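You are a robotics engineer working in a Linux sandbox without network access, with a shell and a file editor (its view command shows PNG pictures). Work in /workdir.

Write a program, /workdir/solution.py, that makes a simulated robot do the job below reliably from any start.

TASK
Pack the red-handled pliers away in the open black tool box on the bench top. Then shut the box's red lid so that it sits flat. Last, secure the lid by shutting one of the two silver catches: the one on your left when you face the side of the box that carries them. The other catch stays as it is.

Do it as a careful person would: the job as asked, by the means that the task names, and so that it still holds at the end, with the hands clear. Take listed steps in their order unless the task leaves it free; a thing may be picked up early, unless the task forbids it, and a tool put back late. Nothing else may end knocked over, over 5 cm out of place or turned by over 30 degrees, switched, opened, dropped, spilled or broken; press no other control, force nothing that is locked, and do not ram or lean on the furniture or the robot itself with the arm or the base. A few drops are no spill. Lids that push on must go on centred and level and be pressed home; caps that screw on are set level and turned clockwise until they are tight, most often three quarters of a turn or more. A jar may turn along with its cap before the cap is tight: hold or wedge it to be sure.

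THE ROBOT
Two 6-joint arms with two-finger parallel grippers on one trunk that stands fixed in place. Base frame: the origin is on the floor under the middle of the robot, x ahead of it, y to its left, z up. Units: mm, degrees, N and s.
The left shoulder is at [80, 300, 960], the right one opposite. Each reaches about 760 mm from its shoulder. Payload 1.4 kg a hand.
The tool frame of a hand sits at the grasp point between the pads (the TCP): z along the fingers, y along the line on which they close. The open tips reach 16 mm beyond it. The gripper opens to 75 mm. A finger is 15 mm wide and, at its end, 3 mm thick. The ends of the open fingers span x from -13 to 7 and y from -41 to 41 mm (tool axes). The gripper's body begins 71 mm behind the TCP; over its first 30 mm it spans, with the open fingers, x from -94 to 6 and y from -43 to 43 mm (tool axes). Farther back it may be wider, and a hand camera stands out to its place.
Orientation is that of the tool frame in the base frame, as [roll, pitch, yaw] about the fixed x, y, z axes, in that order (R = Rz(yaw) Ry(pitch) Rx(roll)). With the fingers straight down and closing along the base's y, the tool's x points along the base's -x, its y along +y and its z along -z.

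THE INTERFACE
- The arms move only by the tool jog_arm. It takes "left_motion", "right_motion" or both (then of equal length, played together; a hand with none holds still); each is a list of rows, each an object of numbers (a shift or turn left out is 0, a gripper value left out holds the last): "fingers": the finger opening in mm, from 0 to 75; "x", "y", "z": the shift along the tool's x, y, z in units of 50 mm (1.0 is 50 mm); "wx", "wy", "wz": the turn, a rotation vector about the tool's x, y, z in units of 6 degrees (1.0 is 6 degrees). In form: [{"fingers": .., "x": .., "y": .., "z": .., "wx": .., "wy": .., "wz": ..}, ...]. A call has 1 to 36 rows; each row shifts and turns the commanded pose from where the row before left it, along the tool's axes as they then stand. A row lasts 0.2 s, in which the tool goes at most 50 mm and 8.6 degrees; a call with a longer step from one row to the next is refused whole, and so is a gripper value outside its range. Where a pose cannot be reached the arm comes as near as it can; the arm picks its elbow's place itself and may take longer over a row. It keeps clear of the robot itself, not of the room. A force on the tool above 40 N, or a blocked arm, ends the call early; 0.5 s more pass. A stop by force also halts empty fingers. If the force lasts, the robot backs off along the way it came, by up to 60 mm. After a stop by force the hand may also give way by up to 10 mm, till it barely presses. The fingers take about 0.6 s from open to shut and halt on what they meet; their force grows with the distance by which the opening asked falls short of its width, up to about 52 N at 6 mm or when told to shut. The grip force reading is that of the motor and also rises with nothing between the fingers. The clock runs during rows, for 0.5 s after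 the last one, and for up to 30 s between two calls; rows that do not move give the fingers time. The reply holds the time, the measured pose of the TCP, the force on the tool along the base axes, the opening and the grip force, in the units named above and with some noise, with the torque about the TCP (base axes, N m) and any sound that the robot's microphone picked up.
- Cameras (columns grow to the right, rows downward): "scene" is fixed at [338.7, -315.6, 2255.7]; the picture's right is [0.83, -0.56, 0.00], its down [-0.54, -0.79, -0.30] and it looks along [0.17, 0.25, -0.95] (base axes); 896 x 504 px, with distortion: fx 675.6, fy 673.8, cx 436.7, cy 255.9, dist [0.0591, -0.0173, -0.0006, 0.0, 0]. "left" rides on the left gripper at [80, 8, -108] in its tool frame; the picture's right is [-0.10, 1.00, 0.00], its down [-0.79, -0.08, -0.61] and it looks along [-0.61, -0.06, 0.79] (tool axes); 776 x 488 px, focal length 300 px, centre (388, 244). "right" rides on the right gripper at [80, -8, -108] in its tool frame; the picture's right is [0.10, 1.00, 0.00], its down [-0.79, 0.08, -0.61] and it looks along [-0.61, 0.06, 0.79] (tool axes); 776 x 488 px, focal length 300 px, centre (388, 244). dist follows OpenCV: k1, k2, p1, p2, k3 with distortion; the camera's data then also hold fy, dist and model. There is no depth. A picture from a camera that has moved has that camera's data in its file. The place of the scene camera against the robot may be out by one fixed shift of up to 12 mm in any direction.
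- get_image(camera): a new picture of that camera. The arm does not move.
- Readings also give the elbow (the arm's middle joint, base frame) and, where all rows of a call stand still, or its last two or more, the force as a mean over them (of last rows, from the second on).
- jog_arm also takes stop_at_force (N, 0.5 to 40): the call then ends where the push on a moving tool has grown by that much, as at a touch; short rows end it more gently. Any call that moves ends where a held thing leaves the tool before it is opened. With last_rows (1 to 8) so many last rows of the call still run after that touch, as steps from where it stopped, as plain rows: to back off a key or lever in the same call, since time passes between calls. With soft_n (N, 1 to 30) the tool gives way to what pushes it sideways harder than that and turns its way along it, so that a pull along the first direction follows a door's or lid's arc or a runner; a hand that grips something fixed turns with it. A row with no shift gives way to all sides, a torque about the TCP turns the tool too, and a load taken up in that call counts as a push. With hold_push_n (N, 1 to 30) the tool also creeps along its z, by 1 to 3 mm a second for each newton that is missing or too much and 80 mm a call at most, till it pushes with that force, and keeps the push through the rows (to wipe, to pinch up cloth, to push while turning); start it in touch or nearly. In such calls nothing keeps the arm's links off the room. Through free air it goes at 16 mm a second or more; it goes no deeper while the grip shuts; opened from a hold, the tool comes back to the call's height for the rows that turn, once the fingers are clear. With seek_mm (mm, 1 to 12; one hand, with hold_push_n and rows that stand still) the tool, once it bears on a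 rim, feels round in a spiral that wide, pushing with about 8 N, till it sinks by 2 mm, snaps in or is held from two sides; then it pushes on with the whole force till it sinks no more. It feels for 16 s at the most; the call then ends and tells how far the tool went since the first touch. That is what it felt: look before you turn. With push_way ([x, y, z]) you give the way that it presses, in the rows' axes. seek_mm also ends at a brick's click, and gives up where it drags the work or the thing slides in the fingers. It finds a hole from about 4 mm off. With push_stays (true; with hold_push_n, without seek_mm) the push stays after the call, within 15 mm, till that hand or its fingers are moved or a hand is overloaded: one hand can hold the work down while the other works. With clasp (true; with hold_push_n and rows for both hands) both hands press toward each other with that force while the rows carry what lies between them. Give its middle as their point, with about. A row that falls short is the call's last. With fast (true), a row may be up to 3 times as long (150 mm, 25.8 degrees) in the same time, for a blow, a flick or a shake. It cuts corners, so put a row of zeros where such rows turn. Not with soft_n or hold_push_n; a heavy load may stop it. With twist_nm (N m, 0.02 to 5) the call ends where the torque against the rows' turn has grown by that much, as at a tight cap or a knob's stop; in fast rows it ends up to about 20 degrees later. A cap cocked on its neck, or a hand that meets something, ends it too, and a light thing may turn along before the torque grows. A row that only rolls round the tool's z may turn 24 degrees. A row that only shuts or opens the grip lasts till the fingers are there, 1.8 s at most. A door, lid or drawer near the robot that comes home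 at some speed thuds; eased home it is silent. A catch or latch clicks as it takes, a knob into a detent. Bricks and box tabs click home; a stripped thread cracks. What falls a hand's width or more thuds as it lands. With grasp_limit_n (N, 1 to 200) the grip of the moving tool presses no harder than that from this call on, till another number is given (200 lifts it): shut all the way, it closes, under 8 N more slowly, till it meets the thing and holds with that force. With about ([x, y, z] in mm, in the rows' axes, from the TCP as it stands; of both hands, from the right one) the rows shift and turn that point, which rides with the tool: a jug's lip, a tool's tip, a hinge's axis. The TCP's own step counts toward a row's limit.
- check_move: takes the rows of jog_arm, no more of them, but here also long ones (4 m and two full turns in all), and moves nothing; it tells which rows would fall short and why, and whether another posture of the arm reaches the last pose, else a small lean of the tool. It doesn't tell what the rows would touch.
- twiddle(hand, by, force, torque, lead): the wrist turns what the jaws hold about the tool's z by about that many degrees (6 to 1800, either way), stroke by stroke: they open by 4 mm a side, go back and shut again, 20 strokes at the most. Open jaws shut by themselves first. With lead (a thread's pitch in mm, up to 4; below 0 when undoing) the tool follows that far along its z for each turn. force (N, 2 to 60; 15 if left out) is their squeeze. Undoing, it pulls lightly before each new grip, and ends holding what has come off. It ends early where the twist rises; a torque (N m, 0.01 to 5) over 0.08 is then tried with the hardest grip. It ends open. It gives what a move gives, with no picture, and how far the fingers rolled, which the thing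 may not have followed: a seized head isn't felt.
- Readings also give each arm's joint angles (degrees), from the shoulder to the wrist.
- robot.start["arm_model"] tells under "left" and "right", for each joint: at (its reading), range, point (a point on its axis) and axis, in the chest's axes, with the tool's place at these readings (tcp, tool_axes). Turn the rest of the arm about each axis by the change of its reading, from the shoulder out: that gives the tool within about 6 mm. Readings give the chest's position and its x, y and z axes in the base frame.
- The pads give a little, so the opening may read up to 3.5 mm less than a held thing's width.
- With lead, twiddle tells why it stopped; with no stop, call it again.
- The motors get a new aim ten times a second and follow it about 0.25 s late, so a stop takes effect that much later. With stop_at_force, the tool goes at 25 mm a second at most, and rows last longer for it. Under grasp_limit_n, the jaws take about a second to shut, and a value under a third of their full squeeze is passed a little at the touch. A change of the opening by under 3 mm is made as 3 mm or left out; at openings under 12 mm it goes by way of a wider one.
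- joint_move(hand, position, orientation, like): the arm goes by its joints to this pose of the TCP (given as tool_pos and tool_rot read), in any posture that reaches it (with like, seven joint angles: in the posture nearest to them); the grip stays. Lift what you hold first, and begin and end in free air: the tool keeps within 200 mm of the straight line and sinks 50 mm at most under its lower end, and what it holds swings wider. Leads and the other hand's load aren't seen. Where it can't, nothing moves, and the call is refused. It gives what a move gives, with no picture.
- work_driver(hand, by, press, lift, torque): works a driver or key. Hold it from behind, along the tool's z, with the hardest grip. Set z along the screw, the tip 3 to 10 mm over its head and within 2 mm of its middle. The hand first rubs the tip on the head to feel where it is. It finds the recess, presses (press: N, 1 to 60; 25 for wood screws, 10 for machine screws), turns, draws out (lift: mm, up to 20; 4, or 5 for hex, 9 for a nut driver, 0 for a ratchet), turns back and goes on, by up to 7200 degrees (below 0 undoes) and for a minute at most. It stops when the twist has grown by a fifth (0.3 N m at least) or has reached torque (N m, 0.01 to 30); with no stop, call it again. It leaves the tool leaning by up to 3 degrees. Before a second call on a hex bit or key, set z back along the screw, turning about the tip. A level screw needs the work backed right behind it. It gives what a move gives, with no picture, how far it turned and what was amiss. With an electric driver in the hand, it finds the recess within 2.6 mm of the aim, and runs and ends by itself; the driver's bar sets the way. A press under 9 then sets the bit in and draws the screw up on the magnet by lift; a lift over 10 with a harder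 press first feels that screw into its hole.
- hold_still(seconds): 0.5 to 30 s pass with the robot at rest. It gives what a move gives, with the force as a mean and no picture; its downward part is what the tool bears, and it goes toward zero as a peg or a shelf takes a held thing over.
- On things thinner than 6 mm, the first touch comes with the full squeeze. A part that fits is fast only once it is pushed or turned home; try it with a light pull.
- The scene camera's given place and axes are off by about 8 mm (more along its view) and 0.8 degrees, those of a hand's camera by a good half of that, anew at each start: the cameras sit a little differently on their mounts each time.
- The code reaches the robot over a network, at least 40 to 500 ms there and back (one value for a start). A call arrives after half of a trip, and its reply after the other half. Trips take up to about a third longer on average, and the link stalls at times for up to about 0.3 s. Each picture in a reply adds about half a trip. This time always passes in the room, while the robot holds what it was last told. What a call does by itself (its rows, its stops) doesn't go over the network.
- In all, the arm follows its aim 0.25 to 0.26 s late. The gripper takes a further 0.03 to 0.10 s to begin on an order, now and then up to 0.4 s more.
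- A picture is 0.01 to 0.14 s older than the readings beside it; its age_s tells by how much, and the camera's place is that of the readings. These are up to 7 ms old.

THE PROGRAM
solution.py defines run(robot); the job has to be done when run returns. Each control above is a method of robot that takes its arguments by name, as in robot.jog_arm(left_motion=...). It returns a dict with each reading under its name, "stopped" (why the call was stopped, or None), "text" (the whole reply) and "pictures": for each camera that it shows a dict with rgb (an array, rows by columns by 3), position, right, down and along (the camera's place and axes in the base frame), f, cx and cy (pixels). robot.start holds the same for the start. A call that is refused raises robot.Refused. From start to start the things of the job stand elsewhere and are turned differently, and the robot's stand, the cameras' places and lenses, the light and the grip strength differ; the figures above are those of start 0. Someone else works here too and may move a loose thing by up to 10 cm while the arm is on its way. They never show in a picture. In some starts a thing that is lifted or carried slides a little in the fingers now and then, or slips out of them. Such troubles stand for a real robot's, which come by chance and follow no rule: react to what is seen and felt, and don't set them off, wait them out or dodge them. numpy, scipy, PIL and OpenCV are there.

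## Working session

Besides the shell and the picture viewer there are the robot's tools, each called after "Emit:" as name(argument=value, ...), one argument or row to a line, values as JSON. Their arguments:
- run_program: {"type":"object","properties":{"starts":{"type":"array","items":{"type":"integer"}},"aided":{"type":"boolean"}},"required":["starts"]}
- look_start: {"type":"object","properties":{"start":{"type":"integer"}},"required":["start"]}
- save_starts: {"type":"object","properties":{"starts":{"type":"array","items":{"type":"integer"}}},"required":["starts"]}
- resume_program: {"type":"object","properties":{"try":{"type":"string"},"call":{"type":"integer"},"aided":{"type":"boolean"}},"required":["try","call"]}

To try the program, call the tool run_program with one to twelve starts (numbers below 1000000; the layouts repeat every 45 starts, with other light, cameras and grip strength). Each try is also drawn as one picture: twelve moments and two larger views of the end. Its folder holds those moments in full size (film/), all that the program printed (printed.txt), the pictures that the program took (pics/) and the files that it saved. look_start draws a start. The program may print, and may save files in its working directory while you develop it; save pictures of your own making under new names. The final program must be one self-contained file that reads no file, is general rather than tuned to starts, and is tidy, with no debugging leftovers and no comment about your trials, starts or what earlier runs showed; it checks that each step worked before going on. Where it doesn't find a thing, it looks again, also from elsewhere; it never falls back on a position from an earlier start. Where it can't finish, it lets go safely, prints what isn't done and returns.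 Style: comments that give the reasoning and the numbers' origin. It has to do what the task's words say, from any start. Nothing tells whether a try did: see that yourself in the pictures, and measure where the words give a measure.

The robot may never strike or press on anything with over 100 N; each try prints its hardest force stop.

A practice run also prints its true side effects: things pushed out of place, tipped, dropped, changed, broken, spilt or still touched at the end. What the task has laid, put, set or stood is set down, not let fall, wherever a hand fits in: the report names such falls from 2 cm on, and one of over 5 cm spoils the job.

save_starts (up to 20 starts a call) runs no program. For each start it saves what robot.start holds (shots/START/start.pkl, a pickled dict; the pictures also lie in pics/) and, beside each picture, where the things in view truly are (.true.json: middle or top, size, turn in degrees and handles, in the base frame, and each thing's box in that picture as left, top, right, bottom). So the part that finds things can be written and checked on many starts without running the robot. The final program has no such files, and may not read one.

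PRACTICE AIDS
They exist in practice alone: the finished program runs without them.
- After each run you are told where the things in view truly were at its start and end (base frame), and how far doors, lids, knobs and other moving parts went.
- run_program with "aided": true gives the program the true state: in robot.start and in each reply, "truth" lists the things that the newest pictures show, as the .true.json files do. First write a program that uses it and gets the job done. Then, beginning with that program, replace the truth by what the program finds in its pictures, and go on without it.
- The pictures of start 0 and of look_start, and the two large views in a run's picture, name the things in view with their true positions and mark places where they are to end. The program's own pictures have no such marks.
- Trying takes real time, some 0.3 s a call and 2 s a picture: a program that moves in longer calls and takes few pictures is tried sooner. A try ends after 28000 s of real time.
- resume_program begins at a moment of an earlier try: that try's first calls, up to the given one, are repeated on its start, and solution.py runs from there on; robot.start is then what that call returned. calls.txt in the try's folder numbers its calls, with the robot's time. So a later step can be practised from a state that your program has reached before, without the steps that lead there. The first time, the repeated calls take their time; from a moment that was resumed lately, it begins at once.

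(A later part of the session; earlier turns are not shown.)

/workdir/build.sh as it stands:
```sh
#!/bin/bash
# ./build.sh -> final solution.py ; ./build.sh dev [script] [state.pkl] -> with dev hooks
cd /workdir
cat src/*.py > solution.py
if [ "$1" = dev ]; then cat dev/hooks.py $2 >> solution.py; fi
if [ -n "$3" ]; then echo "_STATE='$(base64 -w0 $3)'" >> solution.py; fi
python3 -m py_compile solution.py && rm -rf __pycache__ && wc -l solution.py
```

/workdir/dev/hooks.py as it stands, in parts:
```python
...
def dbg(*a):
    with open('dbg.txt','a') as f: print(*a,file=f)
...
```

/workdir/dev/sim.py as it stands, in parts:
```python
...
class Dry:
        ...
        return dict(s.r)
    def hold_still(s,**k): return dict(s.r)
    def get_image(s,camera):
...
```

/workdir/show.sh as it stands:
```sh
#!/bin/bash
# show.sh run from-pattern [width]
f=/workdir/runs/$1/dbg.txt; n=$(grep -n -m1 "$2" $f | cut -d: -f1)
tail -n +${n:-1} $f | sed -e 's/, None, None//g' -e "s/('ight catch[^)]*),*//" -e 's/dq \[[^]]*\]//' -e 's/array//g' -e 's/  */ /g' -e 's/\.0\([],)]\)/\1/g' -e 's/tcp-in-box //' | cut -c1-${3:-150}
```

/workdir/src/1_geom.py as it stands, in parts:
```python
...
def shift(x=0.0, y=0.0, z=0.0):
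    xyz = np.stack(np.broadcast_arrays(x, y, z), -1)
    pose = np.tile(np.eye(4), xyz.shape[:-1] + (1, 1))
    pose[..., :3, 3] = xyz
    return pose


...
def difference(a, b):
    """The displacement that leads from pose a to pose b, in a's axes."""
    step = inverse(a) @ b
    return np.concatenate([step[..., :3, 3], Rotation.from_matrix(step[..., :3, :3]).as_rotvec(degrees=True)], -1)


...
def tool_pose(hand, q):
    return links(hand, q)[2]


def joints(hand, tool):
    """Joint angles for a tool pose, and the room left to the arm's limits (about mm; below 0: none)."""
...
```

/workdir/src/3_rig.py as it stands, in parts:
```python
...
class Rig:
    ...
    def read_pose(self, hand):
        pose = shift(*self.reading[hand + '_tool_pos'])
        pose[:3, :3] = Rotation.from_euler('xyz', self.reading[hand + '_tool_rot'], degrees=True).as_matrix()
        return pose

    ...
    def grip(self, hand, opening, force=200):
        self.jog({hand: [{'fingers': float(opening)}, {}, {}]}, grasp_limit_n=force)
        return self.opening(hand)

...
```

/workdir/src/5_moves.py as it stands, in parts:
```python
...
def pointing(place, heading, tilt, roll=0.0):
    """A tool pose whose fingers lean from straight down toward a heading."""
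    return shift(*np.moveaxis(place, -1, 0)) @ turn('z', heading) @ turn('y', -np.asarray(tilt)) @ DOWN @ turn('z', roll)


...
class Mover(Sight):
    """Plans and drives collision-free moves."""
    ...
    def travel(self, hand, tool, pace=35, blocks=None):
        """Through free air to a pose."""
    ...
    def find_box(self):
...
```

```bash
cd /workdir && ./show.sh 024_start20 "== take_lid" 190
```

```text
== take_lid #19
 #20 grip left (75,) {} -> 75.0 0.0
 #21 t=53 l to [ 384.9 53.6 1131.8] err [ 1.6 1.4 -2.9] F [0, 0, 1.7] w 75.0 
 #22 look left True (34, 36, ([-0. , 0.3, 0.2, -0.8, -0.2, -0.2])) tries 1 box [676.8 -35.3 17.9] moved [ 0.2 -1. 0.5] [-0.4 0.4 0.5 3.8 -0.8 -2.5]
 #23 t=55 l to [ 403.8 59.4 1129.3] err [ 1. -0.5 -0.1] F [-1.1, 0.2, 1.6] w 75.0 
 #23 settle 0x err [ 1. -0.5 -0.1]
 #24 t=57 l to [ 437.2 68.9 1125. ] err [ 0.7 -0. -0.3] F [-2.8, 1.7, -1.8] w 75.0 
 #25 grip left (0, 10) {} -> 55.0 11.7
 #26 truth pliers@[660, -310, 868]/19.0/1 x lid=104.8 catch=90.0 ol box@[691, -36, 921]/18.0/0
== lower_lid #26
 #27 t=66 l to [ 502. -131.8 1046.3] err [ 0.6 -0.1 -10.3] F [1.9, -0.9, -0.2] w 54.7 
 #31 settle 4x err [-0. 1.7 -2.3]
 #32 grip left (60,) {} -> 60.0 1.3
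 #33 t=76 l to [ 458.6 -135.9 1031.2] err [12.6 -2.3 -7.6] F [6.2, -5.1, -1] w 59.8 
 #34 grip left (0, 10) {} -> 56.1 13.0
 #35 t=81 l to [ 502. -131.8 1046.3] err [ -8.9 -18.8 -17.2] F [-7.1, 5.2, -1.5] w 55.7 
 #39 settle 4x err [0.8 2.6 3.1]
 #40 grip left (60,) {} -> 60.5 1.7
 #41 t=91 l to [ 457.7 -133.9 1038.3] err [ 14.2 21. -10.8] F [6, -5.4, -4.9] w 60.5 
 #42 grip left (0, 10) {} -> 56.4 7.8
 #43 t=97 l to [ 500.9 -128.4 1053.7] err [-2.7 14.5 -5.6] F [-8, 5.7, -2.9] w 55.2 
 #47 settle 4x err [2.3 0.5 0.2]
 #48 grip left (60,) {} -> 60.3 1.8
 #49 ['left'] STOP/TEXT None ['heard: thud']
 #49 t=107 l to [ 456.8 -131.5 1045.3] err [ 3.1 -9.9 14.1] F [3.2, -7.1, -1.3] w 60.0 
 #50 grip left (0, 10) {} -> 0.0 0.1
 #51 truth pliers@[660, -310, 868]/19.0/1 x lid=-0.0 catch=90.0 ol box@[709, -33, 921]/19.0/0
 #52 t=118 l to [ 356.4 -28.9 1142.8] err [-1.9 -0.7 -3.8] F [1.4, -2.2, -0.2] w 0.0 
 #53 look left True (127, 151, ([ 2.1, -0.6, -0.4, -0.6, 0.6, 0.7])) tries 1 box [694.1 -33.3 19.3] moved [-15.2 11.5 -0.7] [-0.3 0.4 0.4 3.9 -0.9 -2.7]
 #54 fit_lid True 0 [(126, 151), (49, 155), (48, 167), (36, 117)] [694.6 -33.1 19.3]
 KEPT 54
== shut_catch #54
== hold_box #54
 #55 grip left (0,) {} -> 0.0 0.1
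 #56 t=124 l to [ 555.6 -16.9 1086.7] err [-0.3 -2.2 -0.4] F [-11.1, 5.8, -7.3] w 0.0 
 #57 look left True (83, 104, ([ 0.5, -2. , 1.5, 0.1, 0.5, -0.4])) tries 1 box [696.3 -35.1 19.1] moved [-0.4 1.7 -2.6] [-0.2 0.8 0.1 4.2 -0.6 -2.7]
 #58 t=127 l to [ 557.3 -18.5 1046.7] err [ 2. -2.2 3.8] F [7.8, -5.4, 8] w 0.0 ('push', [0, 0, -4])
 #59 t=129 l to [ 559.3 -20.6 1050.6] err [ 1. -7.3 -2.7] F [-3.9, 2.2, 5.5] w 0.0 ('push', [2, -3, -9])
 #60 truth pliers@[660, -310, 868]/19.0/1 x lid=-0.0 catch=90.0 ol box@[709, -33, 921]/19.0/0
== raise_catch #60
 #61 grip right (0,) {} -> 0.0 44.8
 #62 t=135 r to [ 615.9 -282.5 922.4] err [-0.7 -0.5 2. ] F [-6.3, 2.7, 1.7] w 0.0 
 #63 look right True (83, 86, ([0. , 0.7, 0.4, 0.3, 0.7, 0.5])) tries 1 box [696.8 -33.7 19.3] moved [-1.6 -1.3 -1. ] [ 0.7 -0.4 0.9 2.9 2.6 -0.1]
 #64 t=138 r to [ 638.3 -226.2 911.9] err [-2.3 -0.4 -0.1] F [-9.1, 2.2, 1.5] w 0.0 
 #65 t=142 r to [ 630.7 -204.6 996.4] err [ 2.4 -5.6 -7.9] F [8.4, -2.8, -0.5] w 0.0 
 #66 t=144 r to [ 635.3 -217.8 995.4] err [0.1 0.9 1.6] F [-4.8, 2.2, -0.8] w 0.0 
 #67 truth pliers@[660, -310, 868]/19.0/1 x lid=-0.0 catch=12.8 ol box@[709, -33, 921]/19.0/0
== press_catch #67
 #68 t=146 r to [ 635.6 -218.7 1009.4] err [-0.4 -0.6 1. ] F [-12.8, 4.2, -1.6] w 0.0 
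 #68 settle 0x err [-0.4 -0.6 1. ]
 #69 t=148 r to [ 631. -205.6 1010.4] err [-2.8 0.8 -3.4] F [0.4, -5.7, -1.8] w 0.0 ('push', [-2, 5, 0])
 #70 squeeze ('left', 10, ([-121. , 33.8, 180.3])) ('right', 9, ([-110.8, -103. , 145.2]))
 #71 t=155 r to [ 621.6 -182.7 1006.8] err [ 0.1 0.3 -1.9] F [0.1, -0.2, -0.9] w 0.0 
 #72 t=158 r to [ 606.9 -229.4 1013.3] err [-1.7 -0.1 1.9] F [-6.3, 3.6, 0.8] w 0.0 
 #73 truth pliers@[660, -310, 868]/19.0/1 x lid=-0.0 catch=3.6 ol box@[703, -12, 921]/16.0/0
 #74 t=160 l to [ 561.8 -32.7 1048.2] err [-0.1 -0.6 3.7] F [-2.4, 1.6, -1.8] w 0.0 
 #75 t=163 l to [ 531.9 -4.4 1079.7] err [-1.5 -1.5 -4.8] F [5.2, -2.1, 2.4] w 0.0 
 #76 t=167 r to [ 270. -340. 1010.] err [ 0.9 -0.7 2. ] F [2.8, -1.5, 1.1] w 0.0 
 #77 t=172 l to [ 375.9 -26.5 1135.3] err [-1.7 -1.4 -2.3] F [3.4, -2.3, 2.9] w 0.0 
 #78 look left True (133, 140, ([-0.1, 2.5, -0.5, -0.1, -0.2, -1.5])) tries 1 box [690.1 -16.2 16.3] moved [ -4. -35.9 1.4] [-0.3 0.9 -0.1 4.1 -0.5 -2.6]
 #79 fit_lid True 0 [(134, 140), (47, 145), (45, 147), (45, 126)] [690. -16.2 16.2]
== hold_box #79
 #80 grip left (0,) {} -> 0.0 0.1
 #81 t=177 l to [ 559.3 8.9 1087. ] err [-2.8 0. -4.4] F [-7.5, 4, -5.2] w 0.0 
 #82 look left True (78, 100, ([0.8, 0.5, 0.1, 0. , 0.7, 0.5])) tries 1 box [690.7 -14.7 16.5] moved [-1. -0.8 -0.3] [-0.2 0.9 -0.1 4.1 -0.5 -2.5]
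 #83 t=181 l to [ 559.8 9.8 1047. ] err [ 1.1 -1.5 4.3] F [4.9, -1.9, 7.1] w 0.0 ('push', [0, 0, -4])
 #84 t=183 l to [ 561. 8.3 1051.3] err [-0.6 -7.7 -2.2] F [-6.3, 2.7, 5.6] w 0.0 ('push', [2, -3, -9])
 #85 truth pliers@[660, -310, 868]/19.0/1 x lid=-0.0 catch=3.6 ol box@[703, -12, 921]/16.0/0
== raise_catch #85
 #86 grip right (0,) {} -> 0.0 44.5
 #87 t=188 r to [ 600.5 -256.9 930.3] err [-0.3 0.3 3.9] F [0.8, 0.9, -0.1] w 0.0 
 #88 look right True (84, 90, ([ 0.2, 0.7, 0.3, -0.1, 0.4, -0.5])) tries 1 box [691. -13.3 16.5] moved [-0.7 -1.5 -0.7] [ 0.7 -0.4 0.9 2.8 2.7 -0.3]
 #89 t=191 r to [ 623.2 -202.5 913.1] err [-1.3 -0.7 2.5] F [-5.5, 0.9, 1.1] w 0.0 
 #90 t=195 r to [ 617.7 -181.2 996.7] err [ 1. -0.5 -6.5] F [11.4, -3.8, -0.1] w 0.0 
 #91 t=197 r to [ 621.7 -194.6 995.7] err [-0.3 0.7 1.3] F [-6.8, 2.2, -0.9] w 0.0 
 #92 truth pliers@[660, -310, 868]/19.0/1 x lid=-0.0 catch=3.6 ol box@[703, -12, 921]/16.0/0
== press_catch #92
 #93 t=199 r to [ 622. -195.5 1009.6] err [-0.9 0.4 2.3] F [-11.9, 3.3, -1] w 0.0 
 #94 settle 1x err [ 0.9 -0.5 0.4]
 #95 t=203 r to [ 618. -182.1 1010.6] err [-0.9 1.7 -6.9] F [9.7, -7.8, -0.8] w 0.0 ('push', [-1, 5, 0])
 #96 squeeze ('left', 10, ([-116.7, 32.9, 180.6])) ('right', 9, ([-112.1, -105.5, 143.5]))
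 #97 t=210 r to [ 609.7 -161.5 1005.7] err [ 0. 0.8 -0.2] F [-7.4, 1.3, -1.7] w 0.0 
 #98 t=213 r to [ 595.5 -207.8 1015.2] err [ 0. 0.6 -4.3] F [-1.1, 1, 0.2] w 0.0 
 #99 truth pliers@[660, -310, 868]/19.0/1 x lid=-0.0 catch=3.6 ol box@[697, 7, 921]/13.0/0
 #100 t=215 l to [ 560.7 -5.6 1049.2] err [ 1.9 -1.5 3.6] F [1.4, -1.6, -0.5] w 0.0 
 #101 t=217 l to [ 533.5 21.6 1081.7] err [-2.4 -0.3 -6.5] F [0.5, -0.9, -0.8] w 0.0 
 #102 t=222 r to [ 270. -340. 1010.] err [-2. -0.8 2. ] F [2.4, 0.7, 0.8] w 0.0 
 #103 t=228 l to [ 341.4 -52.3 1100.3] err [-2.7 1.4 0.6] F [0.2, 3.1, -0.3] w 0.0 
 #104 look left True (106, 113, ([-0.2, 2.5, 0.3, -0.7, -0.4, -1.5])) tries 1 box [682.8 5.1 13.4] moved [ 0.6 -38.8 -0. ] [-0.3 1. -0.2 4.2 -0.5 -2.6]
 #105 fit_lid True 0 [(105, 113), (32, 110), (31, 107), (32, 95)] [682.6 5.5 13.5]
TROUBLE the catch did not click home
```

```bash
cd /workdir && for s in 22 2 28; do echo "--- $s"; ./show.sh 024_start$s "== take_lid" 190 | grep -E "truth|squeeze|STOP|==|push"; done
```

```text
--- 22
== take_lid #19
 #27 truth pliers@[670, -185, 868]/-127.0/1 x lid=104.9 catch=90.0 ol box@[707, 194, 921]/18.0/0
== lower_lid #27
 #40 ['left'] STOP/TEXT None ['heard: thud']
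 #42 truth pliers@[670, -185, 868]/-127.0/1 x lid=-0.0 catch=90.0 ol box@[713, 193, 921]/17.0/0
== shut_catch #45
== hold_box #45
 #49 t=117 l to [ 579.1 217.9 1047.8] err [ 3.4 -0.7 4.8] F [4.9, -0.6, 5.6] w 0.0 ('push', [0, 0, -4])
 #50 t=119 l to [ 582.5 217.1 1052.7] err [ 2.1 -13.4 -1.3] F [1.1, 0.5, 8.7] w 0.0 ('push', [2, -3, -9])
 #51 truth pliers@[670, -185, 868]/-127.0/1 x lid=-0.0 catch=90.0 ol box@[713, 193, 921]/17.0/0
== raise_catch #51
 #58 truth pliers@[670, -185, 868]/-127.0/1 x lid=-0.0 catch=3.6 ol box@[713, 193, 921]/17.0/0
== press_catch #58
 #63 t=146 r to [ 653.2 28.4 1007.8] err [-2.4 -4.3 0.2] F [0.9, -6.9, -1.5] w 0.0 ('push', [-1, 5, 0])
 #64 squeeze ('left', 10, ([-126.8, 26.1, 182. ])) ('right', 9, ([-126.4, -92.9, 147.1]))
 #67 truth pliers@[670, -185, 868]/-127.0/1 x lid=-0.0 catch=3.6 ol box@[701, 223, 921]/11.0/0
== hold_box #73
 #77 t=181 l to [ 580.4 253.3 1047.9] err [3.4 1. 4.6] F [3.7, 0.7, 6.5] w 0.0 ('push', [0, 0, -4])
 #78 t=183 l to [ 583.7 254.3 1052.5] err [ -0. -11.5 -1.5] F [0, 0.3, 8] w 0.0 ('push', [2, -4, -9])
 #79 truth pliers@[670, -185, 868]/-127.0/1 x lid=-0.0 catch=3.6 ol box@[701, 223, 921]/11.0/0
== raise_catch #79
 #86 truth pliers@[670, -185, 868]/-127.0/1 x lid=-0.0 catch=3.6 ol box@[701, 223, 921]/11.0/0
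== press_catch #86
 #89 t=206 r to [ 632.8 64.9 1008.8] err [-4.6 -1.8 2.5] F [-8, -8.5, -0.5] w 0.0 ('push', [-1, 5, 0])
 #90 squeeze ('left', 10, ([-118.2, 24.9, 181.5])) ('right', 9, ([-119.3, -115. , 152.8]))
 #93 truth pliers@[670, -185, 868]/-127.0/1 x lid=-0.0 catch=3.6 ol box@[698, 235, 921]/10.0/0
--- 2
== take_lid #19
 #26 truth pliers@[691, -287, 868]/-6.0/1 x lid=105.0 catch=90.0 ol box@[692, -43, 921]/10.0/0
== lower_lid #26
 #39 ['left'] STOP/TEXT None ['heard: thud']
 #41 truth pliers@[691, -287, 868]/-6.0/1 x lid=-0.0 catch=90.0 ol box@[695, -42, 921]/9.0/0
== shut_catch #44
== hold_box #44
 #48 t=119 l to [ 555.6 1.3 1047.3] err [ 1.6 -2. 2.5] F [5.2, -2, 7.4] w 0.0 ('push', [0, 0, -4])
 #49 t=121 l to [ 557.2 -0.7 1049.8] err [-0.7 -8.7 -2.1] F [-0.3, 0.5, 7] w 0.0 ('push', [2, -4, -9])
 #50 truth pliers@[691, -287, 868]/-6.0/1 x lid=-0.0 catch=90.0 ol box@[695, -42, 921]/9.0/0
== raise_catch #50
 #57 truth pliers@[691, -287, 868]/-6.0/1 x lid=-0.0 catch=13.4 ol box@[695, -42, 921]/9.0/0
== press_catch #57
 #63 t=148 r to [ 594.3 -193.3 1010.5] err [-2.7 1.8 -7.5] F [7.6, -5.8, -0.6] w 0.0 ('push', [-1, 5, 0])
 #64 squeeze ('left', 10, ([-111.2, 33.4, 179. ])) ('right', 9, ([-112.4, -119.7, 143.6]))
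 #65 squeeze ('left', 15, ([-110.5, 32. , 179.3])) ('right', 13, ([-113. , -113.5, 142.9]))
 #66 squeeze ('left', 21, ([-110.9, 31.8, 179.4])) ('right', 17, ([-115.4, -107.6, 142.8]))
 #69 truth pliers@[691, -287, 868]/-6.0/1 x lid=-0.0 catch=3.6 ol box@[692, -26, 921]/6.0/0
== hold_box #75
 #79 t=199 l to [ 543.2 23.7 1047.9] err [ 2.6 -0.9 3. ] F [5.6, -2, 7.3] w 0.0 ('push', [0, 0, -4])
 #80 t=201 l to [ 545.8 22.9 1050.9] err [ -2.1 -10.5 -1.8] F [1.8, 0.6, 8.6] w 0.0 ('push', [1, -4, -9])
 #81 truth pliers@[691, -287, 868]/-6.0/1 x lid=-0.0 catch=3.6 ol box@[692, -26, 921]/6.0/0
== raise_catch #81
 #88 truth pliers@[691, -287, 868]/-6.0/1 x lid=-0.0 catch=3.6 ol box@[692, -26, 921]/6.0/0
== press_catch #88
 #90 t=221 r to [ 585.7 -174.9 1010.6] err [-5.2 3.5 -5.4] F [6.7, -7, 0.3] w 0.0 ('push', [-1, 5, 0])
 #91 squeeze ('left', 10, ([-129.3, 30.9, 179.8])) ('right', 9, ([-117.6, -106.5, 145. ]))
 #94 truth pliers@[691, -287, 868]/-6.0/1 x lid=-0.0 catch=3.6 ol box@[690, -8, 921]/3.0/0
--- 28
== take_lid #19
 #26 truth pliers@[624, -259, 868]/47.0/1 x lid=105.0 catch=90.0 ol box@[714, 10, 921]/14.0/0
== lower_lid #26
 #47 ['left'] STOP/TEXT None ['heard: thud']
 #49 truth pliers@[624, -259, 868]/47.0/1 x lid=-0.0 catch=90.0 ol box@[733, 12, 921]/15.0/0
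== shut_catch #52
== hold_box #52
 #56 t=144 l to [ 610.5 45.2 1045. ] err [ 4.3 -2.2 5.7] F [5.8, -1.9, 7.3] w 0.0 ('push', [0, 0, -4])
 #57 t=146 l to [ 614.8 43. 1050.7] err [ -0.6 -12.3 -1.8] F [1.8, 0, 7.8] w 0.0 ('push', [2, -3, -9])
 #58 truth pliers@[624, -259, 868]/47.0/1 x lid=-0.0 catch=90.0 ol box@[733, 12, 921]/15.0/0
== raise_catch #58
 #65 truth pliers@[624, -259, 868]/47.0/1 x lid=-0.0 catch=6.4 ol box@[733, 12, 921]/15.0/0
== press_catch #65
 #70 t=174 r to [ 667.9 -149.9 1008.3] err [-1.3 -3.7 -0.7] F [8.8, -6.6, -0.3] w 0.0 ('push', [-1, 5, 0])
 #71 squeeze ('left', 10, ([-115.2, 27.4, 182.5])) ('right', 9, ([-115.2, -99.2, 152.5]))
 #74 truth pliers@[624, -259, 868]/47.0/1 x lid=-0.0 catch=3.6 ol box@[726, 38, 921]/11.0/0
== hold_box #80
 #84 t=213 l to [ 592.5 73.4 1045.5] err [3.4 0.4 5. ] F [-5.7, 0.4, 2.3] w 0.0 ('push', [0, 0, -4])
 #85 t=215 l to [ 595.9 73.8 1050.5] err [ 1.5 -9. -1.2] F [-1.3, 1.7, 5.9] w 0.0 ('push', [2, -4, -9])
 #86 truth pliers@[624, -259, 868]/47.0/1 x lid=-0.0 catch=3.6 ol box@[726, 38, 921]/11.0/0
== raise_catch #86
 #93 truth pliers@[624, -259, 868]/47.0/1 x lid=-0.0 catch=3.6 ol box@[726, 38, 921]/11.0/0
== press_catch #93
 #96 t=239 r to [ 652.1 -120.1 1007.7] err [-3.5 -2.7 -2.9] F [10.6, -6.4, -0.4] w 0.0 ('push', [-1, 5, 0])
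 #97 squeeze ('left', 10, ([-128.7, 31.2, 182.7])) ('right', 9, ([-117.8, -102.6, 147.8]))
 #100 truth pliers@[624, -259, 868]/47.0/1 x lid=-0.0 catch=3.6 ol box@[722, 62, 921]/8.0/0
```

```bash
cd /workdir && cat dev/x11.py; for s in 2 20 22 28; do echo "--- $s"; ./show.sh 023_start$s "== take_lid" 170 | head -40; done | cut -c1-170 | grep -v look | head -90; grep -h "meet the other" runs/*/dbg.txt | cut -c1-400 | head; grep -l "meet the other" runs/*/dbg.txt
```

```text
def run(robot):
    m=Mover(robot);m.find_box();h='left';m.calibrate(h)
    y=round([t for t in robot.start['truth'] if t['name']=='tool box'][-1].get('centre',[t for t in robot.start['truth'] if t['name']=='tool box'][0].get('top',[0,0]))[1])
    ang,mode={10:(9,'slow'),-36:(6,'slow'),-43:(6,'quick'),194:(3.5,'fast'),66:(6,'fast')}.get(y,(6,'slow'));dbg('VARIANT',ang,mode)
    p=take_lid(m);dbg(p)
    m.follow(h,joints(h,lid_grip(m.box,p,np.linspace(105,16,19)))[0],12);m.lid=10;snap(m,h)
    m.settle(h,lid_grip(m.box,p,16));snap(m,h)
    m.follow(h,joints(h,lid_grip(m.box,p,np.linspace(16,ang,5)))[0],3);snap(m,h)
    m.settle(h,lid_grip(m.box,p,ang),1.5);snap(m,h)
    m.grip(h,60);snap(m,h);keep(m,p=p)
    if mode=='slow': m.line(h,lid_grip(m.box,p,ang)@shift(z=-55),6)
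    elif mode=='quick': m.jog(h,[{'z':-.95},{'z':-.5},{}])
    else: m.jog(h,[{'z':-1.6},{}],fast=True)
    snap(m,h,'scene');m.grip(h,0,10);m.grip(h,75)
--- 2
== take_lid #11
 #12 grip left (75,) {} -> 75.0 0.1
 #13 t=32 l to [ 410.1 92.7 1115.7] err [-0.7 -1.3 -0.3] F [-2.2, 1.4, -1.8] w 75.0 
 #15 t=35 l to [ 429.8 96.5 1115.7] err [-0.3 -1. 1.2] F [-3.2, 2.5, -2.4] w 75.0 
 #15 settle 0x err [-0.3 -1. 1.2]
 #16 t=37 l to [ 464.3 102.5 1115.7] err [-0.4 -0.8 1.3] F [-3.6, 2.6, -1.6] w 75.0 
 #17 grip left (0, 10) {} -> 54.8 11.8
 #18 truth pliers@[691, -287, 868]/-6.0/1 x lid=105.0 catch=90.0 ol box@[692, -43, 921]/10.0/0
[-39.7 0. -1.2]
 #19 t=46 l to [ 498.2 -91.4 1048.6] err [-0.8 -2.3 -5.9] F [-5.6, 9.7, -1] w 54.8 
 #20 truth pliers@[691, -287, 868]/-6.0/1 x lid=11.3 catch=90.0 ol box@[692, -43, 921]/10.0/0
 #24 settle 4x err [-0.4 -0.6 -2.5]
 #25 truth pliers@[691, -287, 868]/-6.0/1 x lid=12.0 catch=90.0 ol box@[692, -43, 921]/10.0/0
 #26 t=56 l to [ 499.8 -100.8 1024.6] err [-2. 1.3 3. ] F [-6, 10.1, -0.9] w 54.7 
 #27 truth pliers@[691, -287, 868]/-6.0/1 x lid=4.6 catch=90.0 ol box@[692, -43, 921]/10.0/0
 #29 settle 2x err [-0.7 0.6 -0.4]
 #30 truth pliers@[691, -287, 868]/-6.0/1 x lid=3.0 catch=90.0 ol box@[692, -43, 921]/10.0/0
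 #31 grip left (60,) {} -> 60.0 1.3
 #32 truth pliers@[691, -287, 868]/-6.0/1 x lid=2.8 catch=90.0 ol box@[692, -43, 921]/10.0/0
 KEPT 32
 #35 truth pliers@[691, -287, 868]/-6.0/1 x lid=2.3 catch=90.0 ol box@[646, -54, 921]/7.0/0
 #36 grip left (0, 10) {} -> 55.6 10.8
 #37 grip left (75,) {} -> 74.7 0.4
--- 20
== take_lid #11
 #12 grip left (75,) {} -> 75.0 0.1
 #13 t=33 l to [ 380.6 47.7 1122.8] err [ 1.1 -0.2 0.2] F [-0.2, 2.1, -1.6] w 75.0 
 #15 t=35 l to [ 399.6 53.3 1120.1] err [-1. -1.1 -3.2] F [-3, 1.3, -1.5] w 75.0 
 #16 settle 1x err [ 1.6 0. -0.7]
 #17 t=38 l to [ 433.1 62.4 1115.5] err [0.9 0.2 3.8] F [-2, 0.7, 0.7] w 75.0 
 #18 grip left (0, 10) {} -> 54.7 11.6
 #19 truth pliers@[660, -310, 868]/19.0/1 x lid=105.0 catch=90.0 ol box@[691, -36, 921]/18.0/0
[-39.6 7.9 -22.7]
 #20 t=47 l to [ 491.3 -125.4 1048.6] err [ 1.3 -0.6 -5.8] F [-1.5, 4.7, -0.9] w 54.7 
 #21 truth pliers@[660, -310, 868]/19.0/1 x lid=11.8 catch=90.0 ol box@[689, -34, 921]/17.0/0
 #25 settle 4x err [ 0.9 -0.1 -3.3]
 #26 truth pliers@[660, -310, 868]/19.0/1 x lid=12.0 catch=90.0 ol box@[689, -34, 921]/17.0/0
 #27 t=57 l to [ 494.1 -134.6 1024.6] err [-0.2 3.6 1.3] F [-1.3, 1.7, -0.7] w 54.7 
 #28 truth pliers@[660, -310, 868]/19.0/1 x lid=4.7 catch=90.0 ol box@[688, -33, 921]/17.0/0
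 #32 settle 4x err [-0.3 1.8 -1. ]
 #33 truth pliers@[660, -310, 868]/19.0/1 x lid=3.6 catch=90.0 ol box@[688, -33, 921]/17.0/0
 #34 grip left (60,) {} -> 60.0 1.2
 #35 truth pliers@[660, -310, 868]/19.0/1 x lid=4.7 catch=90.0 ol box@[688, -34, 921]/17.0/0
 KEPT 35
 #36 left STOP/TEXT None ['heard: thud']
 #36 t=68 l to [ 439.3 -131. 1022.5] err [-0.9 -8.6 7.9] F [2.6, -5.6, -2.4] w 59.8 
 #38 truth pliers@[660, -310, 868]/19.0/1 x lid=-0.0 catch=90.0 ol box@[677, -34, 921]/15.0/0
 #39 grip left (0, 10) {} -> 0.0 0.1
 #40 grip left (75,) {} -> 74.8 0.1
--- 22
== take_lid #11
 #12 grip left (75,) {} -> 75.0 0.0
 #13 t=35 l to [ 426.5 287.3 1115.9] err [ 0.6 -0. -1.4] F [0.8, 1.4, 0.7] w 75.0 
 #15 t=37 l to [ 445.1 293.4 1115.9] err [ 0.9 -0.9 -1.9] F [-3.5, -0.5, -2.9] w 75.0 
 #17 settle 2x err [ 0.3 -1.2 0.6]
 #18 t=42 l to [ 478.4 304.4 1116. ] err [ 0.7 -0.6 -4.3] F [-3.6, 0.1, -1.4] w 75.0 
 #19 grip left (0, 10) {} -> 54.9 12.2
 #20 truth pliers@[670, -185, 868]/-127.0/1 x lid=104.9 catch=90.0 ol box@[707, 194, 921]/18.0/0
[-40.1 -0.1 -0. ]
 #21 t=51 l to [ 539.8 117. 1048.7] err [ 0.3 -1. -7.1] F [-2, 1.6, -1.4] w 55.0 
 #22 truth pliers@[670, -185, 868]/-127.0/1 x lid=12.7 catch=90.0 ol box@[707, 194, 921]/17.0/0
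 #26 settle 4x err [-0.2 -0.2 -4.2]
 #27 truth pliers@[670, -185, 868]/-127.0/1 x lid=13.6 catch=90.0 ol box@[707, 194, 921]/17.0/0
 #28 t=61 l to [ 543.3 106.3 1018.4] err [-1.3 1. 1.2] F [-1.3, 1, -2.2] w 55.0 
 #29 truth pliers@[670, -185, 868]/-127.0/1 x lid=3.5 catch=90.0 ol box@[707, 194, 921]/17.0/0
 #31 settle 2x err [-0.8 0.2 -0.1]
 #32 truth pliers@[670, -185, 868]/-127.0/1 x lid=3.0 catch=90.0 ol box@[707, 194, 921]/17.0/0
 #33 grip left (60,) {} -> 60.3 2.1
 #34 truth pliers@[670, -185, 868]/-127.0/1 x lid=3.3 catch=90.0 ol box@[707, 194, 921]/17.0/0
 KEPT 34
 #35 left STOP/TEXT None ['heard: thud']
 #37 truth pliers@[670, -185, 868]/-127.0/1 x lid=-0.0 catch=90.0 ol box@[702, 193, 921]/17.0/0
 #38 grip left (0, 10) {} -> 0.0 11.2
 #39 grip left (75,) {} -> 75.0 0.1
--- 28
== take_lid #11
 #12 grip left (75,) {} -> 75.0 0.0
 #13 t=38 l to [ 435.2 114.1 1115.9] err [-0.3 -0.3 -0. ] F [-0.2, 1.4, 1.8] w 75.0 
 #15 t=40 l to [ 454.1 118.8 1115.9] err [-0.6 -0.2 -0.5] F [-3.7, 2.2, -0.3] w 75.0 
 #15 settle 0x err [-0.6 -0.2 -0.5]
 #16 t=42 l to [ 488.1 127.1 1115.9] err [-1.7 1.5 -1.4] F [-4.1, 2.2, -1.6] w 75.0 
 #17 grip left (0, 10) {} -> 55.2 11.2
 #18 truth pliers@[624, -259, 868]/47.0/1 x lid=105.0 catch=90.0 ol box@[714, 10, 921]/14.0/0
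[-40. 0. -0.3]
 #19 t=52 l to [ 535.2 -64.2 1048.7] err [-0.8 -2.3 -8.4] F [0.2, 0.7, -1.3] w 55.2 
 #20 truth pliers@[624, -259, 868]/47.0/1 x lid=10.6 catch=90.0 ol box@[714, 10, 921]/14.0/0
 #24 settle 4x err [ 0.4 0.6 -3.5]
 #25 truth pliers@[624, -259, 868]/47.0/1 x lid=12.3 catch=90.0 ol box@[714, 10, 921]/14.0/0
 #26 t=64 l to [ 536.9 -71.2 1032. ] err [-2. 1.7 1.1] F [-4.2, 7.7, -1.5] w 55.0 
   #22 right STOP/TEXT None ['right hand out of reach, approached as far as the arm can: row 2 (row 2: the arm would meet the other arm; short by 5.0 mm and 0.0 degrees)', 'stops so far: 1']
  PUSH right 0 t=238.2 (array([-268.5,  -49. ,  199.9]), array([  6. , -14.4,  -2.8]), 12.0) (array([-193.5,  -57.2,  181.9]), array([-2.9,  8.6,  7.4]), 29.4) ['right hand out of reach, approached as far as the arm can: row 2 (row 2: the arm would meet the other arm; short by 5.0 mm and 0.0 degrees)', 'stops so far: 1']
   #41 left STOP/TEXT None ['left hand out of reach, approached as far as the arm can: row 7 (row 7: the arm would meet the other arm; short by 4.0 mm and 0.0 degrees)']
   #44 left STOP/TEXT None ['left hand out of reach, approached as far as the arm can: row 1 (row 1: the arm would meet the other arm; short by 4.0 mm and 0.0 degrees)']
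runs/018_start18/dbg.txt
runs/020_start28/dbg.txt
```

```bash
cd /workdir && for s in 22 2 28; do echo "--- $s"; ./show.sh 024_start$s "== lower_lid" 150 | sed '/KEPT/q' | grep -v look; done
```

```text
--- 22
== lower_lid #27
 #28 t=73 l to [ 542.9 102.4 1046.4] err [-0.1 -1.2 -5.7] F [-2.6, 2.7, -0.6] w 55.0 
 #30 settle 2x err [-0.5 0.8 1.3]
 #31 grip left (60,) {} -> 60.4 1.7
 #32 t=80 l to [ 501.6 83.8 1033.5] err [ 6.3 2.8 -15.5] F [6.5, -1.3, -1.4] w 60.4 
 #33 grip left (0, 10) {} -> 55.8 12.0
 #34 t=86 l to [ 542.9 102.4 1046.4] err [ -7.2 -7.7 -19.1] F [-7.4, 0.9, -2.4] w 55.9 
 #38 settle 4x err [ 0.6 -0. -0.5]
 #39 grip left (60,) {} -> 60.6 1.1
 #40 ['left'] STOP/TEXT None ['heard: thud']
 #40 t=96 l to [ 500.8 86.6 1041.3] err [ 5.2 6.4 18.3] F [3.2, -2.4, -1.9] w 60.3 
 #41 grip left (0, 10) {} -> 0.0 4.4
 #42 truth pliers@[670, -185, 868]/-127.0/1 x lid=-0.0 catch=90.0 ol box@[713, 193, 921]/17.0/0
 #43 t=107 l to [ 404.1 208.2 1137.5] err [-0. 0.1 -1.1] F [1.5, -0.1, 0.3] w 0.0 
 #45 fit_lid True 0 [(118, 150), (45, 170), (33, 151), (40, 145)] [720.9 200.6 17.6]
 KEPT 45
--- 2
== lower_lid #26
 #27 t=73 l to [ 497.9 -108.2 1046.4] err [-1.3 -1.8 -9. ] F [-3.8, 6.3, -0.3] w 54.9 
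 #29 settle 2x err [-0.9 1.8 0.4]
 #30 grip left (60,) {} -> 60.3 1.1
 #31 t=81 l to [ 454.2 -119.5 1033.3] err [ 12.8 1.8 -10.2] F [6.3, -4.4, -0.6] w 60.0 
 #32 grip left (0, 10) {} -> 55.9 11.3
 #33 t=86 l to [ 497.9 -108.2 1046.4] err [ -7.7 -10.8 -16.7] F [-7.7, 5.6, -2.7] w 55.9 
 #37 settle 4x err [ 0.4 -1.5 -0. ]
 #38 grip left (60,) {} -> 59.8 1.1
 #39 ['left'] STOP/TEXT None ['heard: thud']
 #39 t=97 l to [ 453.7 -116.7 1041. ] err [11.3 13.5 9.5] F [1.7, -3.3, -1.5] w 59.5 
 #40 grip left (0, 10) {} -> 0.0 0.2
 #41 truth pliers@[691, -287, 868]/-6.0/1 x lid=-0.0 catch=90.0 ol box@[695, -42, 921]/9.0/0
 #42 t=105 l to [ 335.5 -49.4 1098.2] err [ 0.3 -0.9 -1.5] F [1.5, -10, 3.3] w 0.0 
 #44 fit_lid True 0 [(98, 136), (41, 146), (26, 124), (35, 124)] [682.9 -36. 10.2]
 KEPT 44
--- 28
== lower_lid #26
 #27 t=76 l to [ 544.5 -69.4 1046.4] err [ -1.2 -0.4 -10.1] F [-4.9, 7.5, -1.5] w 55.0 
 #29 settle 2x err [-1.3 1.7 -0.6]
 #30 grip left (60,) {} -> 60.5 1.3
 #31 t=84 l to [ 502.1 -85.3 1033.5] err [ 15.4 3.2 -10. ] F [8, -4.2, -1.3] w 60.3 
 #32 grip left (0, 10) {} -> 56.1 7.3
 #33 t=89 l to [ 544.5 -69.4 1046.4] err [ -7.5 -16. -19.4] F [-8.4, 5.6, -2.6] w 56.6 
 #37 settle 4x err [0.3 0.5 4.6]
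 #38 grip left (60,) {} -> 60.5 1.5
 #39 t=101 l to [ 501.4 -82.5 1041.2] err [17.8 22.2 -2.2] F [7.8, -5.7, -3.8] w 60.5 
 #40 grip left (0, 10) {} -> 55.2 7.6
 #41 t=107 l to [ 543.6 -66. 1053.9] err [-0.2 13.1 -3.6] F [-6.5, 1.7, -3.9] w 55.0 
 #45 settle 4x err [2. 3.1 1.9]
 #46 grip left (60,) {} -> 60.3 1.5
 #47 ['left'] STOP/TEXT None ['heard: thud']
 #47 t=119 l to [ 500.5 -79.3 1048.8] err [ 3.5 -9.6 13.1] F [4.3, -5.6, -0.5] w 60.0 
 #48 grip left (0, 10) {} -> 0.0 10.4
 #49 truth pliers@[624, -259, 868]/47.0/1 x lid=-0.0 catch=90.0 ol box@[733, 12, 921]/15.0/0
 #50 t=131 l to [ 413.3 42.2 1136.8] err [ 1. -2. -1.4] F [2.3, -2.4, 2.3] w 0.0 
 #52 fit_lid True 0 [(132, 157), (56, 161), (50, 173), (43, 123)] [742.2 18.6 16.2]
 KEPT 52
```

```bash
cd /workdir && ls runs/024_start20 runs/024_start20/pics | head -80; python3 - <<'E'
import json
for t in json.load(open('/workdir/shots/0/pics/000_scene.true.json'))['things']:
    if 'box' in t['name']: print(t)
E
```

```text
runs/024_start20:
calls.txt
dbg.txt
film
film.png
pics
printed.txt
solution.py
state_54.pkl
v001_scene.jpg
v004_scene.jpg
v007_right.jpg
v009_right.jpg
v011_right.jpg
v015_left.jpg
v017_left.jpg
v019_left.jpg
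v022_left.jpg
v026_snap_scene.jpg
v051_snap_scene.jpg
v053_left.jpg
v054_lid.jpg
v057_left.jpg
v060_snap_scene.jpg
v063_right.jpg
v067_snap_scene.jpg
v073_snap_scene.jpg
v078_left.jpg
v079_lid.jpg
v082_left.jpg
v085_snap_scene.jpg
v088_right.jpg
v092_snap_scene.jpg
v099_snap_scene.jpg
v104_left.jpg
v105_lid.jpg

runs/024_start20/pics:
000_left.json
000_left.png
000_right.json
000_right.png
000_scene.json
000_scene.png
001_scene.json
001_scene.png
005_scene.json
005_scene.png
008_right.json
008_right.png
011_right.json
011_right.png
014_right.json
014_right.png
020_left.json
020_left.png
022_left.json
022_left.png
025_left.json
025_left.png
029_left.json
029_left.png
034_scene.json
034_scene.png
067_scene.json
067_scene.png
070_left.json
070_left.png
071_left.json
071_left.png
074_left.json
074_left.png
078_scene.json
078_scene.png
081_right.json
081_right.png
086_scene.json
086_scene.png
093_scene.json
093_scene.png
{'name': 'tool box', 'top': [677.0, -31.0, 863.0], 'size': [380.0, 188.0], 'yaw': 4.0}
{'name': 'tool box lid', 'centre': [665.0, 144.0, 1078.0], 'handles': [[662.0, 188.0, 1062.0], [665.0, 140.0, 1193.0]], 'moves': 'turns', 'axis': [-1.0, -0.07, 0.0], 'pivot': [670.0, 75.0, 983.0], 'now': 105.0, 'shut_open': [0.0, 105.0], 'box': [346, 64, 543, 261]}
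{'name': 'tool box left catch', 'centre': [575.0, -181.0, 939.0], 'handles': [[577.0, -208.0, 936.0]], 'moves': 'turns', 'axis': [1.0, 0.07, 0.0], 'pivot': [573.0, -147.0, 951.0], 'now': 90.0, 'shut_open': [0.0, 90.0], 'box': [485, 318, 520, 356]}
{'name': 'tool box', 'centre': [677.0, -31.0, 921.0], 'size': [400.0, 208.0, 123.0], 'yaw': 4.0, 'tilt': 0, 'foot_top_z': [860.0, 983.0], 'box': [393, 152, 609, 354]}
{'name': 'tool box right catch', 'centre': [799.0, -166.0, 939.0], 'handles': [[801.0, -192.0, 936.0]], 'moves': 'turns', 'axis': [1.0, 0.07, 0.0], 'pivot': [796.0, -131.0, 951.0], 'now': 90.0, 'shut_open': [0.0, 90.0], 'box': [571, 251, 605, 287]}
```

```bash
cd /workdir && python3 - <<'E'
import cv2,numpy as np
ims=[cv2.imread(f'runs/024_start20/pics/{n}.png') for n in ('081_right','014_right')]
ims=[(255*(im/255.)**.6).astype(np.uint8) for im in ims]
ims=[cv2.resize(im,None,fx=1.6,fy=1.6,interpolation=cv2.INTER_CUBIC) for im in ims]
cv2.imwrite('/tmp/a.png',np.vstack(ims))
E
```

```text
(no output)
```

View /tmp/a.png

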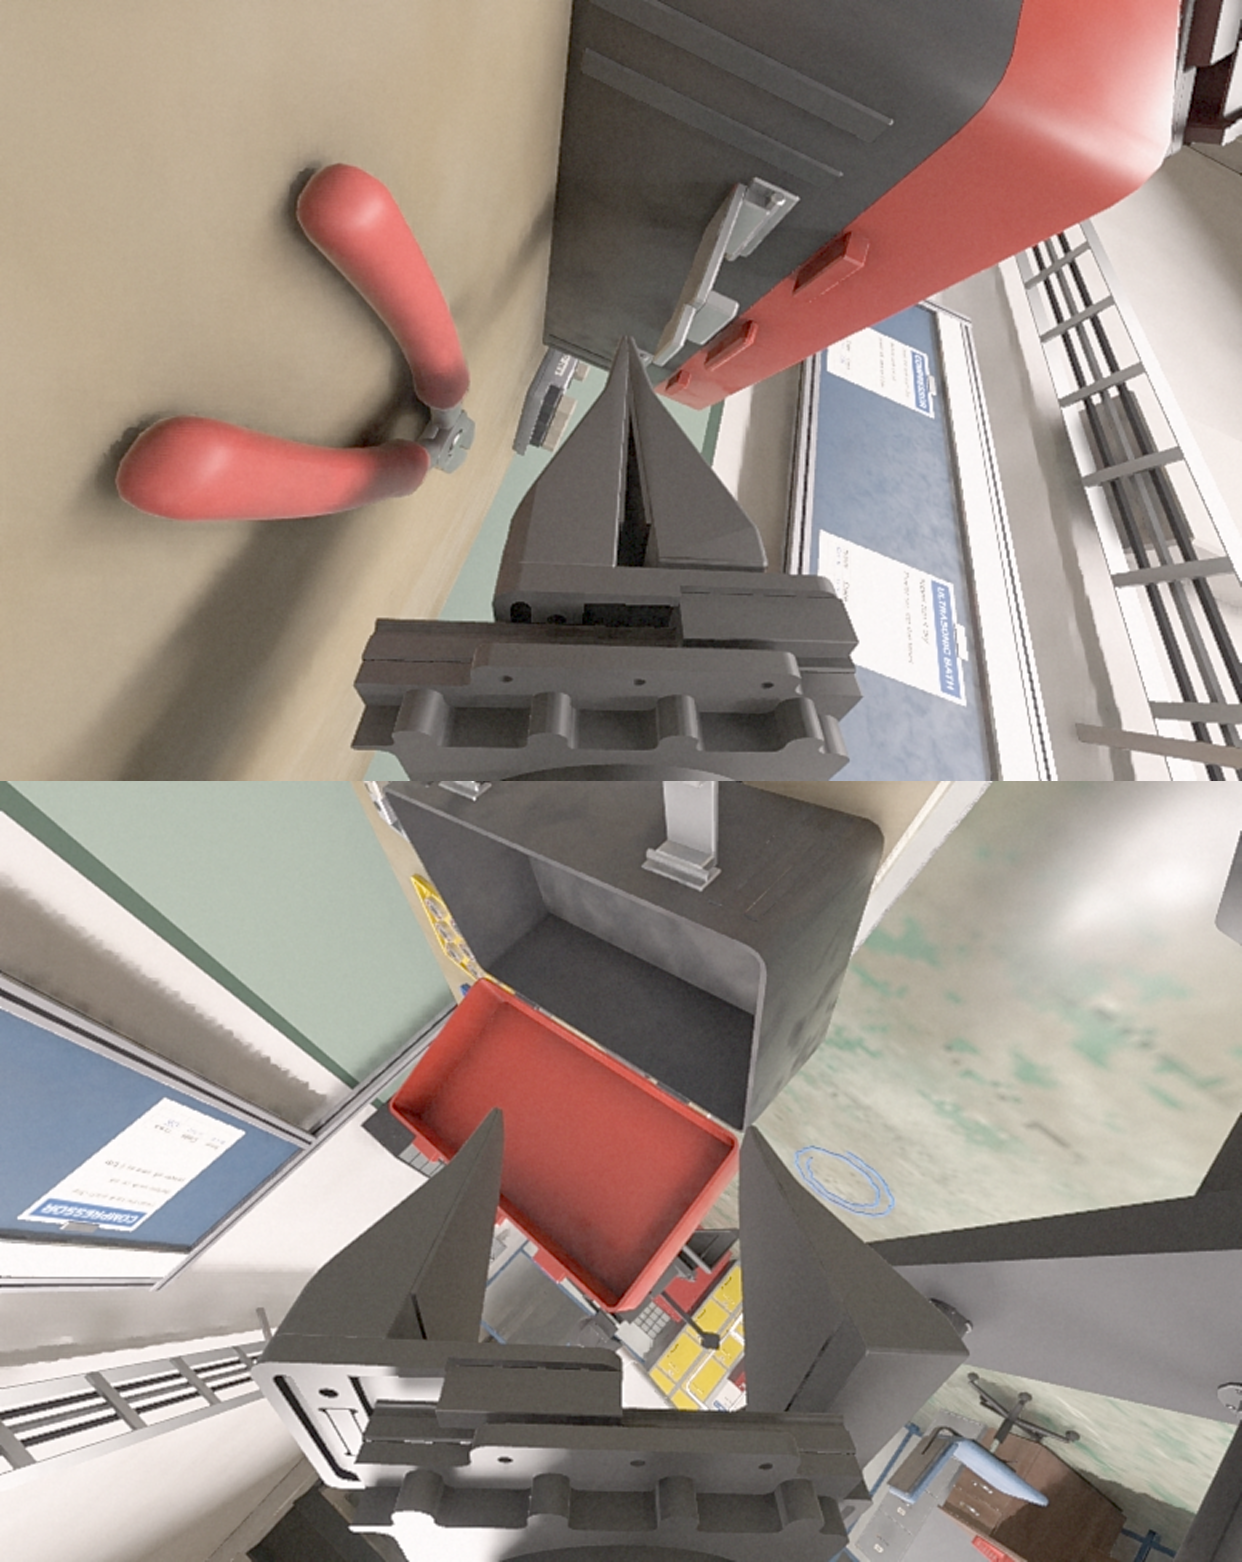

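```bash
cd /workdir
cat > dev/x12.py <<'E'
def run(robot):
    m=Mover(robot);rng=np.random.default_rng(1);out=[]
    def rows(a,b,n=1,w=None):
        d=difference(a,b)/(50,50,50,6,6,6);r=dict(zip(('x','y','z','wx','wy','wz'),d.tolist()))
        if w is not None: r['fingers']=float(w)
        return r
    for i in range(40):
        wl,wr=[(0,0),(75,40),(40,0),(60,40)][i%4]
        c=np.array([520,0,1100.])
        L=pointing(c,rng.uniform(-90,-50),rng.uniform(50,90),rng.choice([0,90,-90])+rng.uniform(-15,15))
        off=rng.normal(size=3)*(25,0,25)*(i>=4)
        R=pointing(c+off+(0,40,0),rng.uniform(50,90),rng.uniform(60,90),rng.choice([0,90,-90])+rng.uniform(-15,15))
        R0=shift(y=-180)@R
        if min(joints('left',L)[1],joints('right',R)[1],joints('right',R0)[1])<10: continue
        lm=[rows(m.read_pose('left'),L,w=wl),{}];rm=[rows(m.read_pose('right'),R0,w=wr),rows(R0,R)]
        try: t=robot.check_move(left_motion=lm,right_motion=rm)['text']
        except robot.Refused as e: t='REFUSED '+str(e)
        dbg(i,wl,wr,t);out.append((L,R0,R,wl,wr,t))
    _pk.dump(out,open('meet.pkl','wb'))
E
./build.sh dev dev/x12.py && sed -i 's/    def hold_still(s,\*\*k): return dict(s.r)/    def hold_still(s,**k): return dict(s.r)\n    def check_move(s,**k): return dict(s.r)/' dev/sim.py && timeout 100 python3 dev/sim.py 2 && wc -l /tmp/dry/dbg.txt
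```

```text
1241 solution.py
2 dry ok 0.0
20 /tmp/dry/dbg.txt
```

Emit:
run_program(
  starts=[2],
  aided=true,
)

```text
start 2: the program ran to its end; ended at 4 s after 20 calls; force stops 0; side effects: none; picture: runs/025_start2/film.png
truly, at the start (base frame, mm): pliers middle [691.0, -287.0, 868.0], turned -6.0 degrees; tool box top [692.0, -43.0, 863.0], turned 10.0 degrees; tool box lid middle [663.0, 130.0, 1078.0], turned to 105.0 degrees (shut 0.0, open 105.0); tool box left catch middle [605.0, -203.0, 939.0], turned to 90.0 degrees (shut 0.0, open 90.0); rubber mallet middle [650.0, 350.0, 889.0], turned -80.0 degrees; tool box middle [692.0, -43.0, 921.0], turned 10.0 degrees; oily hose clamp middle [680.0, -576.0, 866.0], turned 0.0 degrees; vice screw bar middle [465.0, 700.0, 906.0], turned to -0.0 degrees (shut 0.0, open 200.0); vice jaw middle [540.0, 700.0, 930.0], slid to -0.0 (shut 0.0, open 80.0)
truly, at the end (base frame, mm): pliers middle [691.0, -287.0, 868.0], turned -6.0 degrees; tool box top [692.0, -43.0, 863.0], turned 10.0 degrees; tool box lid middle [663.0, 130.0, 1078.0], turned to 105.0 degrees (shut 0.0, open 105.0); tool box left catch middle [605.0, -203.0, 939.0], turned to 90.0 degrees (shut 0.0, open 90.0); rubber mallet middle [650.0, 350.0, 889.0], turned -80.0 degrees; tool box middle [692.0, -43.0, 921.0], turned 10.0 degrees; oily hose clamp middle [680.0, -576.0, 866.0], turned 0.0 degrees; vice screw bar middle [465.0, 700.0, 906.0], turned to -0.0 degrees (shut 0.0, open 200.0); vice jaw middle [540.0, 700.0, 930.0], slid to -0.0 (shut 0.0, open 80.0)
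truly, parts that move: tool box lid turns from 0 (shut) to 105 (open) degrees: 105 at the start, 105 to 105 on the way, 105 at the end; tool box left catch turns from 0 (shut) to 90 (open) degrees: 90 at the start, 90 to 90 on the way, 90 at the end; vice screw bar turns from 0 (shut) to 200 (open) degrees: -0 at the start, -0 to -0 on the way, -0 at the end; vice jaw slides from 0 (shut) to 80 (open) mm: -0 at the start, -0 to -0 on the way, -0 at the end
```

```bash
cd /workdir && cut -c1-330 runs/025_start2/dbg.txt | head -40
```

```text
0 0 0 every row is in reach
1 75 40 every row is in reach
4 0 0 every row is in reach
9 75 40 every row is in reach
10 40 0 every row is in reach
17 75 40 every row is in reach
18 40 0 every row is in reach
19 60 40 every row is in reach
20 0 0 every row is in reach
21 75 40 every row is in reach
22 40 0 every row is in reach
24 0 0 every row is in reach
25 75 40 every row is in reach
26 40 0 every row is in reach
29 75 40 every row is in reach
30 40 0 every row is in reach
31 60 40 every row is in reach
36 0 0 every row is in reach
37 75 40 every row is in reach
38 40 0 every row is in reach
```

```bash
cd /workdir && cat > dev/x12.py <<'E'
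def run(robot):
    m=Mover(robot);m.find_box();rng=np.random.default_rng(1);out=[]
    def rows(a,b,n=1,w=None):
        d=difference(a,b)/(50,50,50,6,6,6);r=dict(zip(('x','y','z','wx','wy','wz'),d.tolist()))
        if w is not None: r['fingers']=float(w)
        return r
    c=np.array([400,0,1180.])
    for k,(roll,wl) in enumerate([(0,0),(-90,75),(-40,40)]):
      L=pointing(c,-70,75,roll);m.grip('left',wl);m.travel('left',L);L=tool_pose('left',m.command['left']);n=0
      for i in range(60):
        wr=[0,40][i%2]
        off=rng.normal(size=3)*(35,0,35)*(i>=4)
        R=pointing(c+off+(0,130,0),rng.uniform(40,80),rng.uniform(40,90),rng.choice([0,90,-90])+rng.uniform(-15,15))
        R0=shift(y=-260)@R
        if min(joints('right',R)[1],joints('right',R0)[1])<5 or n>=9: continue
        n+=1
        rm=[rows(m.read_pose('right'),R0,w=wr)]+[dict(zip('xyz',(R[1,:3]*10/50).tolist()))]*26
        try: t=robot.check_move(right_motion=rm)['text']
        except robot.Refused as e: t='REFUSED '+str(e)
        dbg(k,i,wl,wr,t);out.append((L,R0,R,wl,wr,t))
    _pk.dump(out,open('meet.pkl','wb'))
E
./build.sh dev dev/x12.py && timeout 100 python3 dev/sim.py 2 && tail -40 /tmp/dry/dbg.txt | cut -c1-150 | grep -c "^[0-9]"
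```

```text
1243 solution.py
2 dry ok 5.5
27
```

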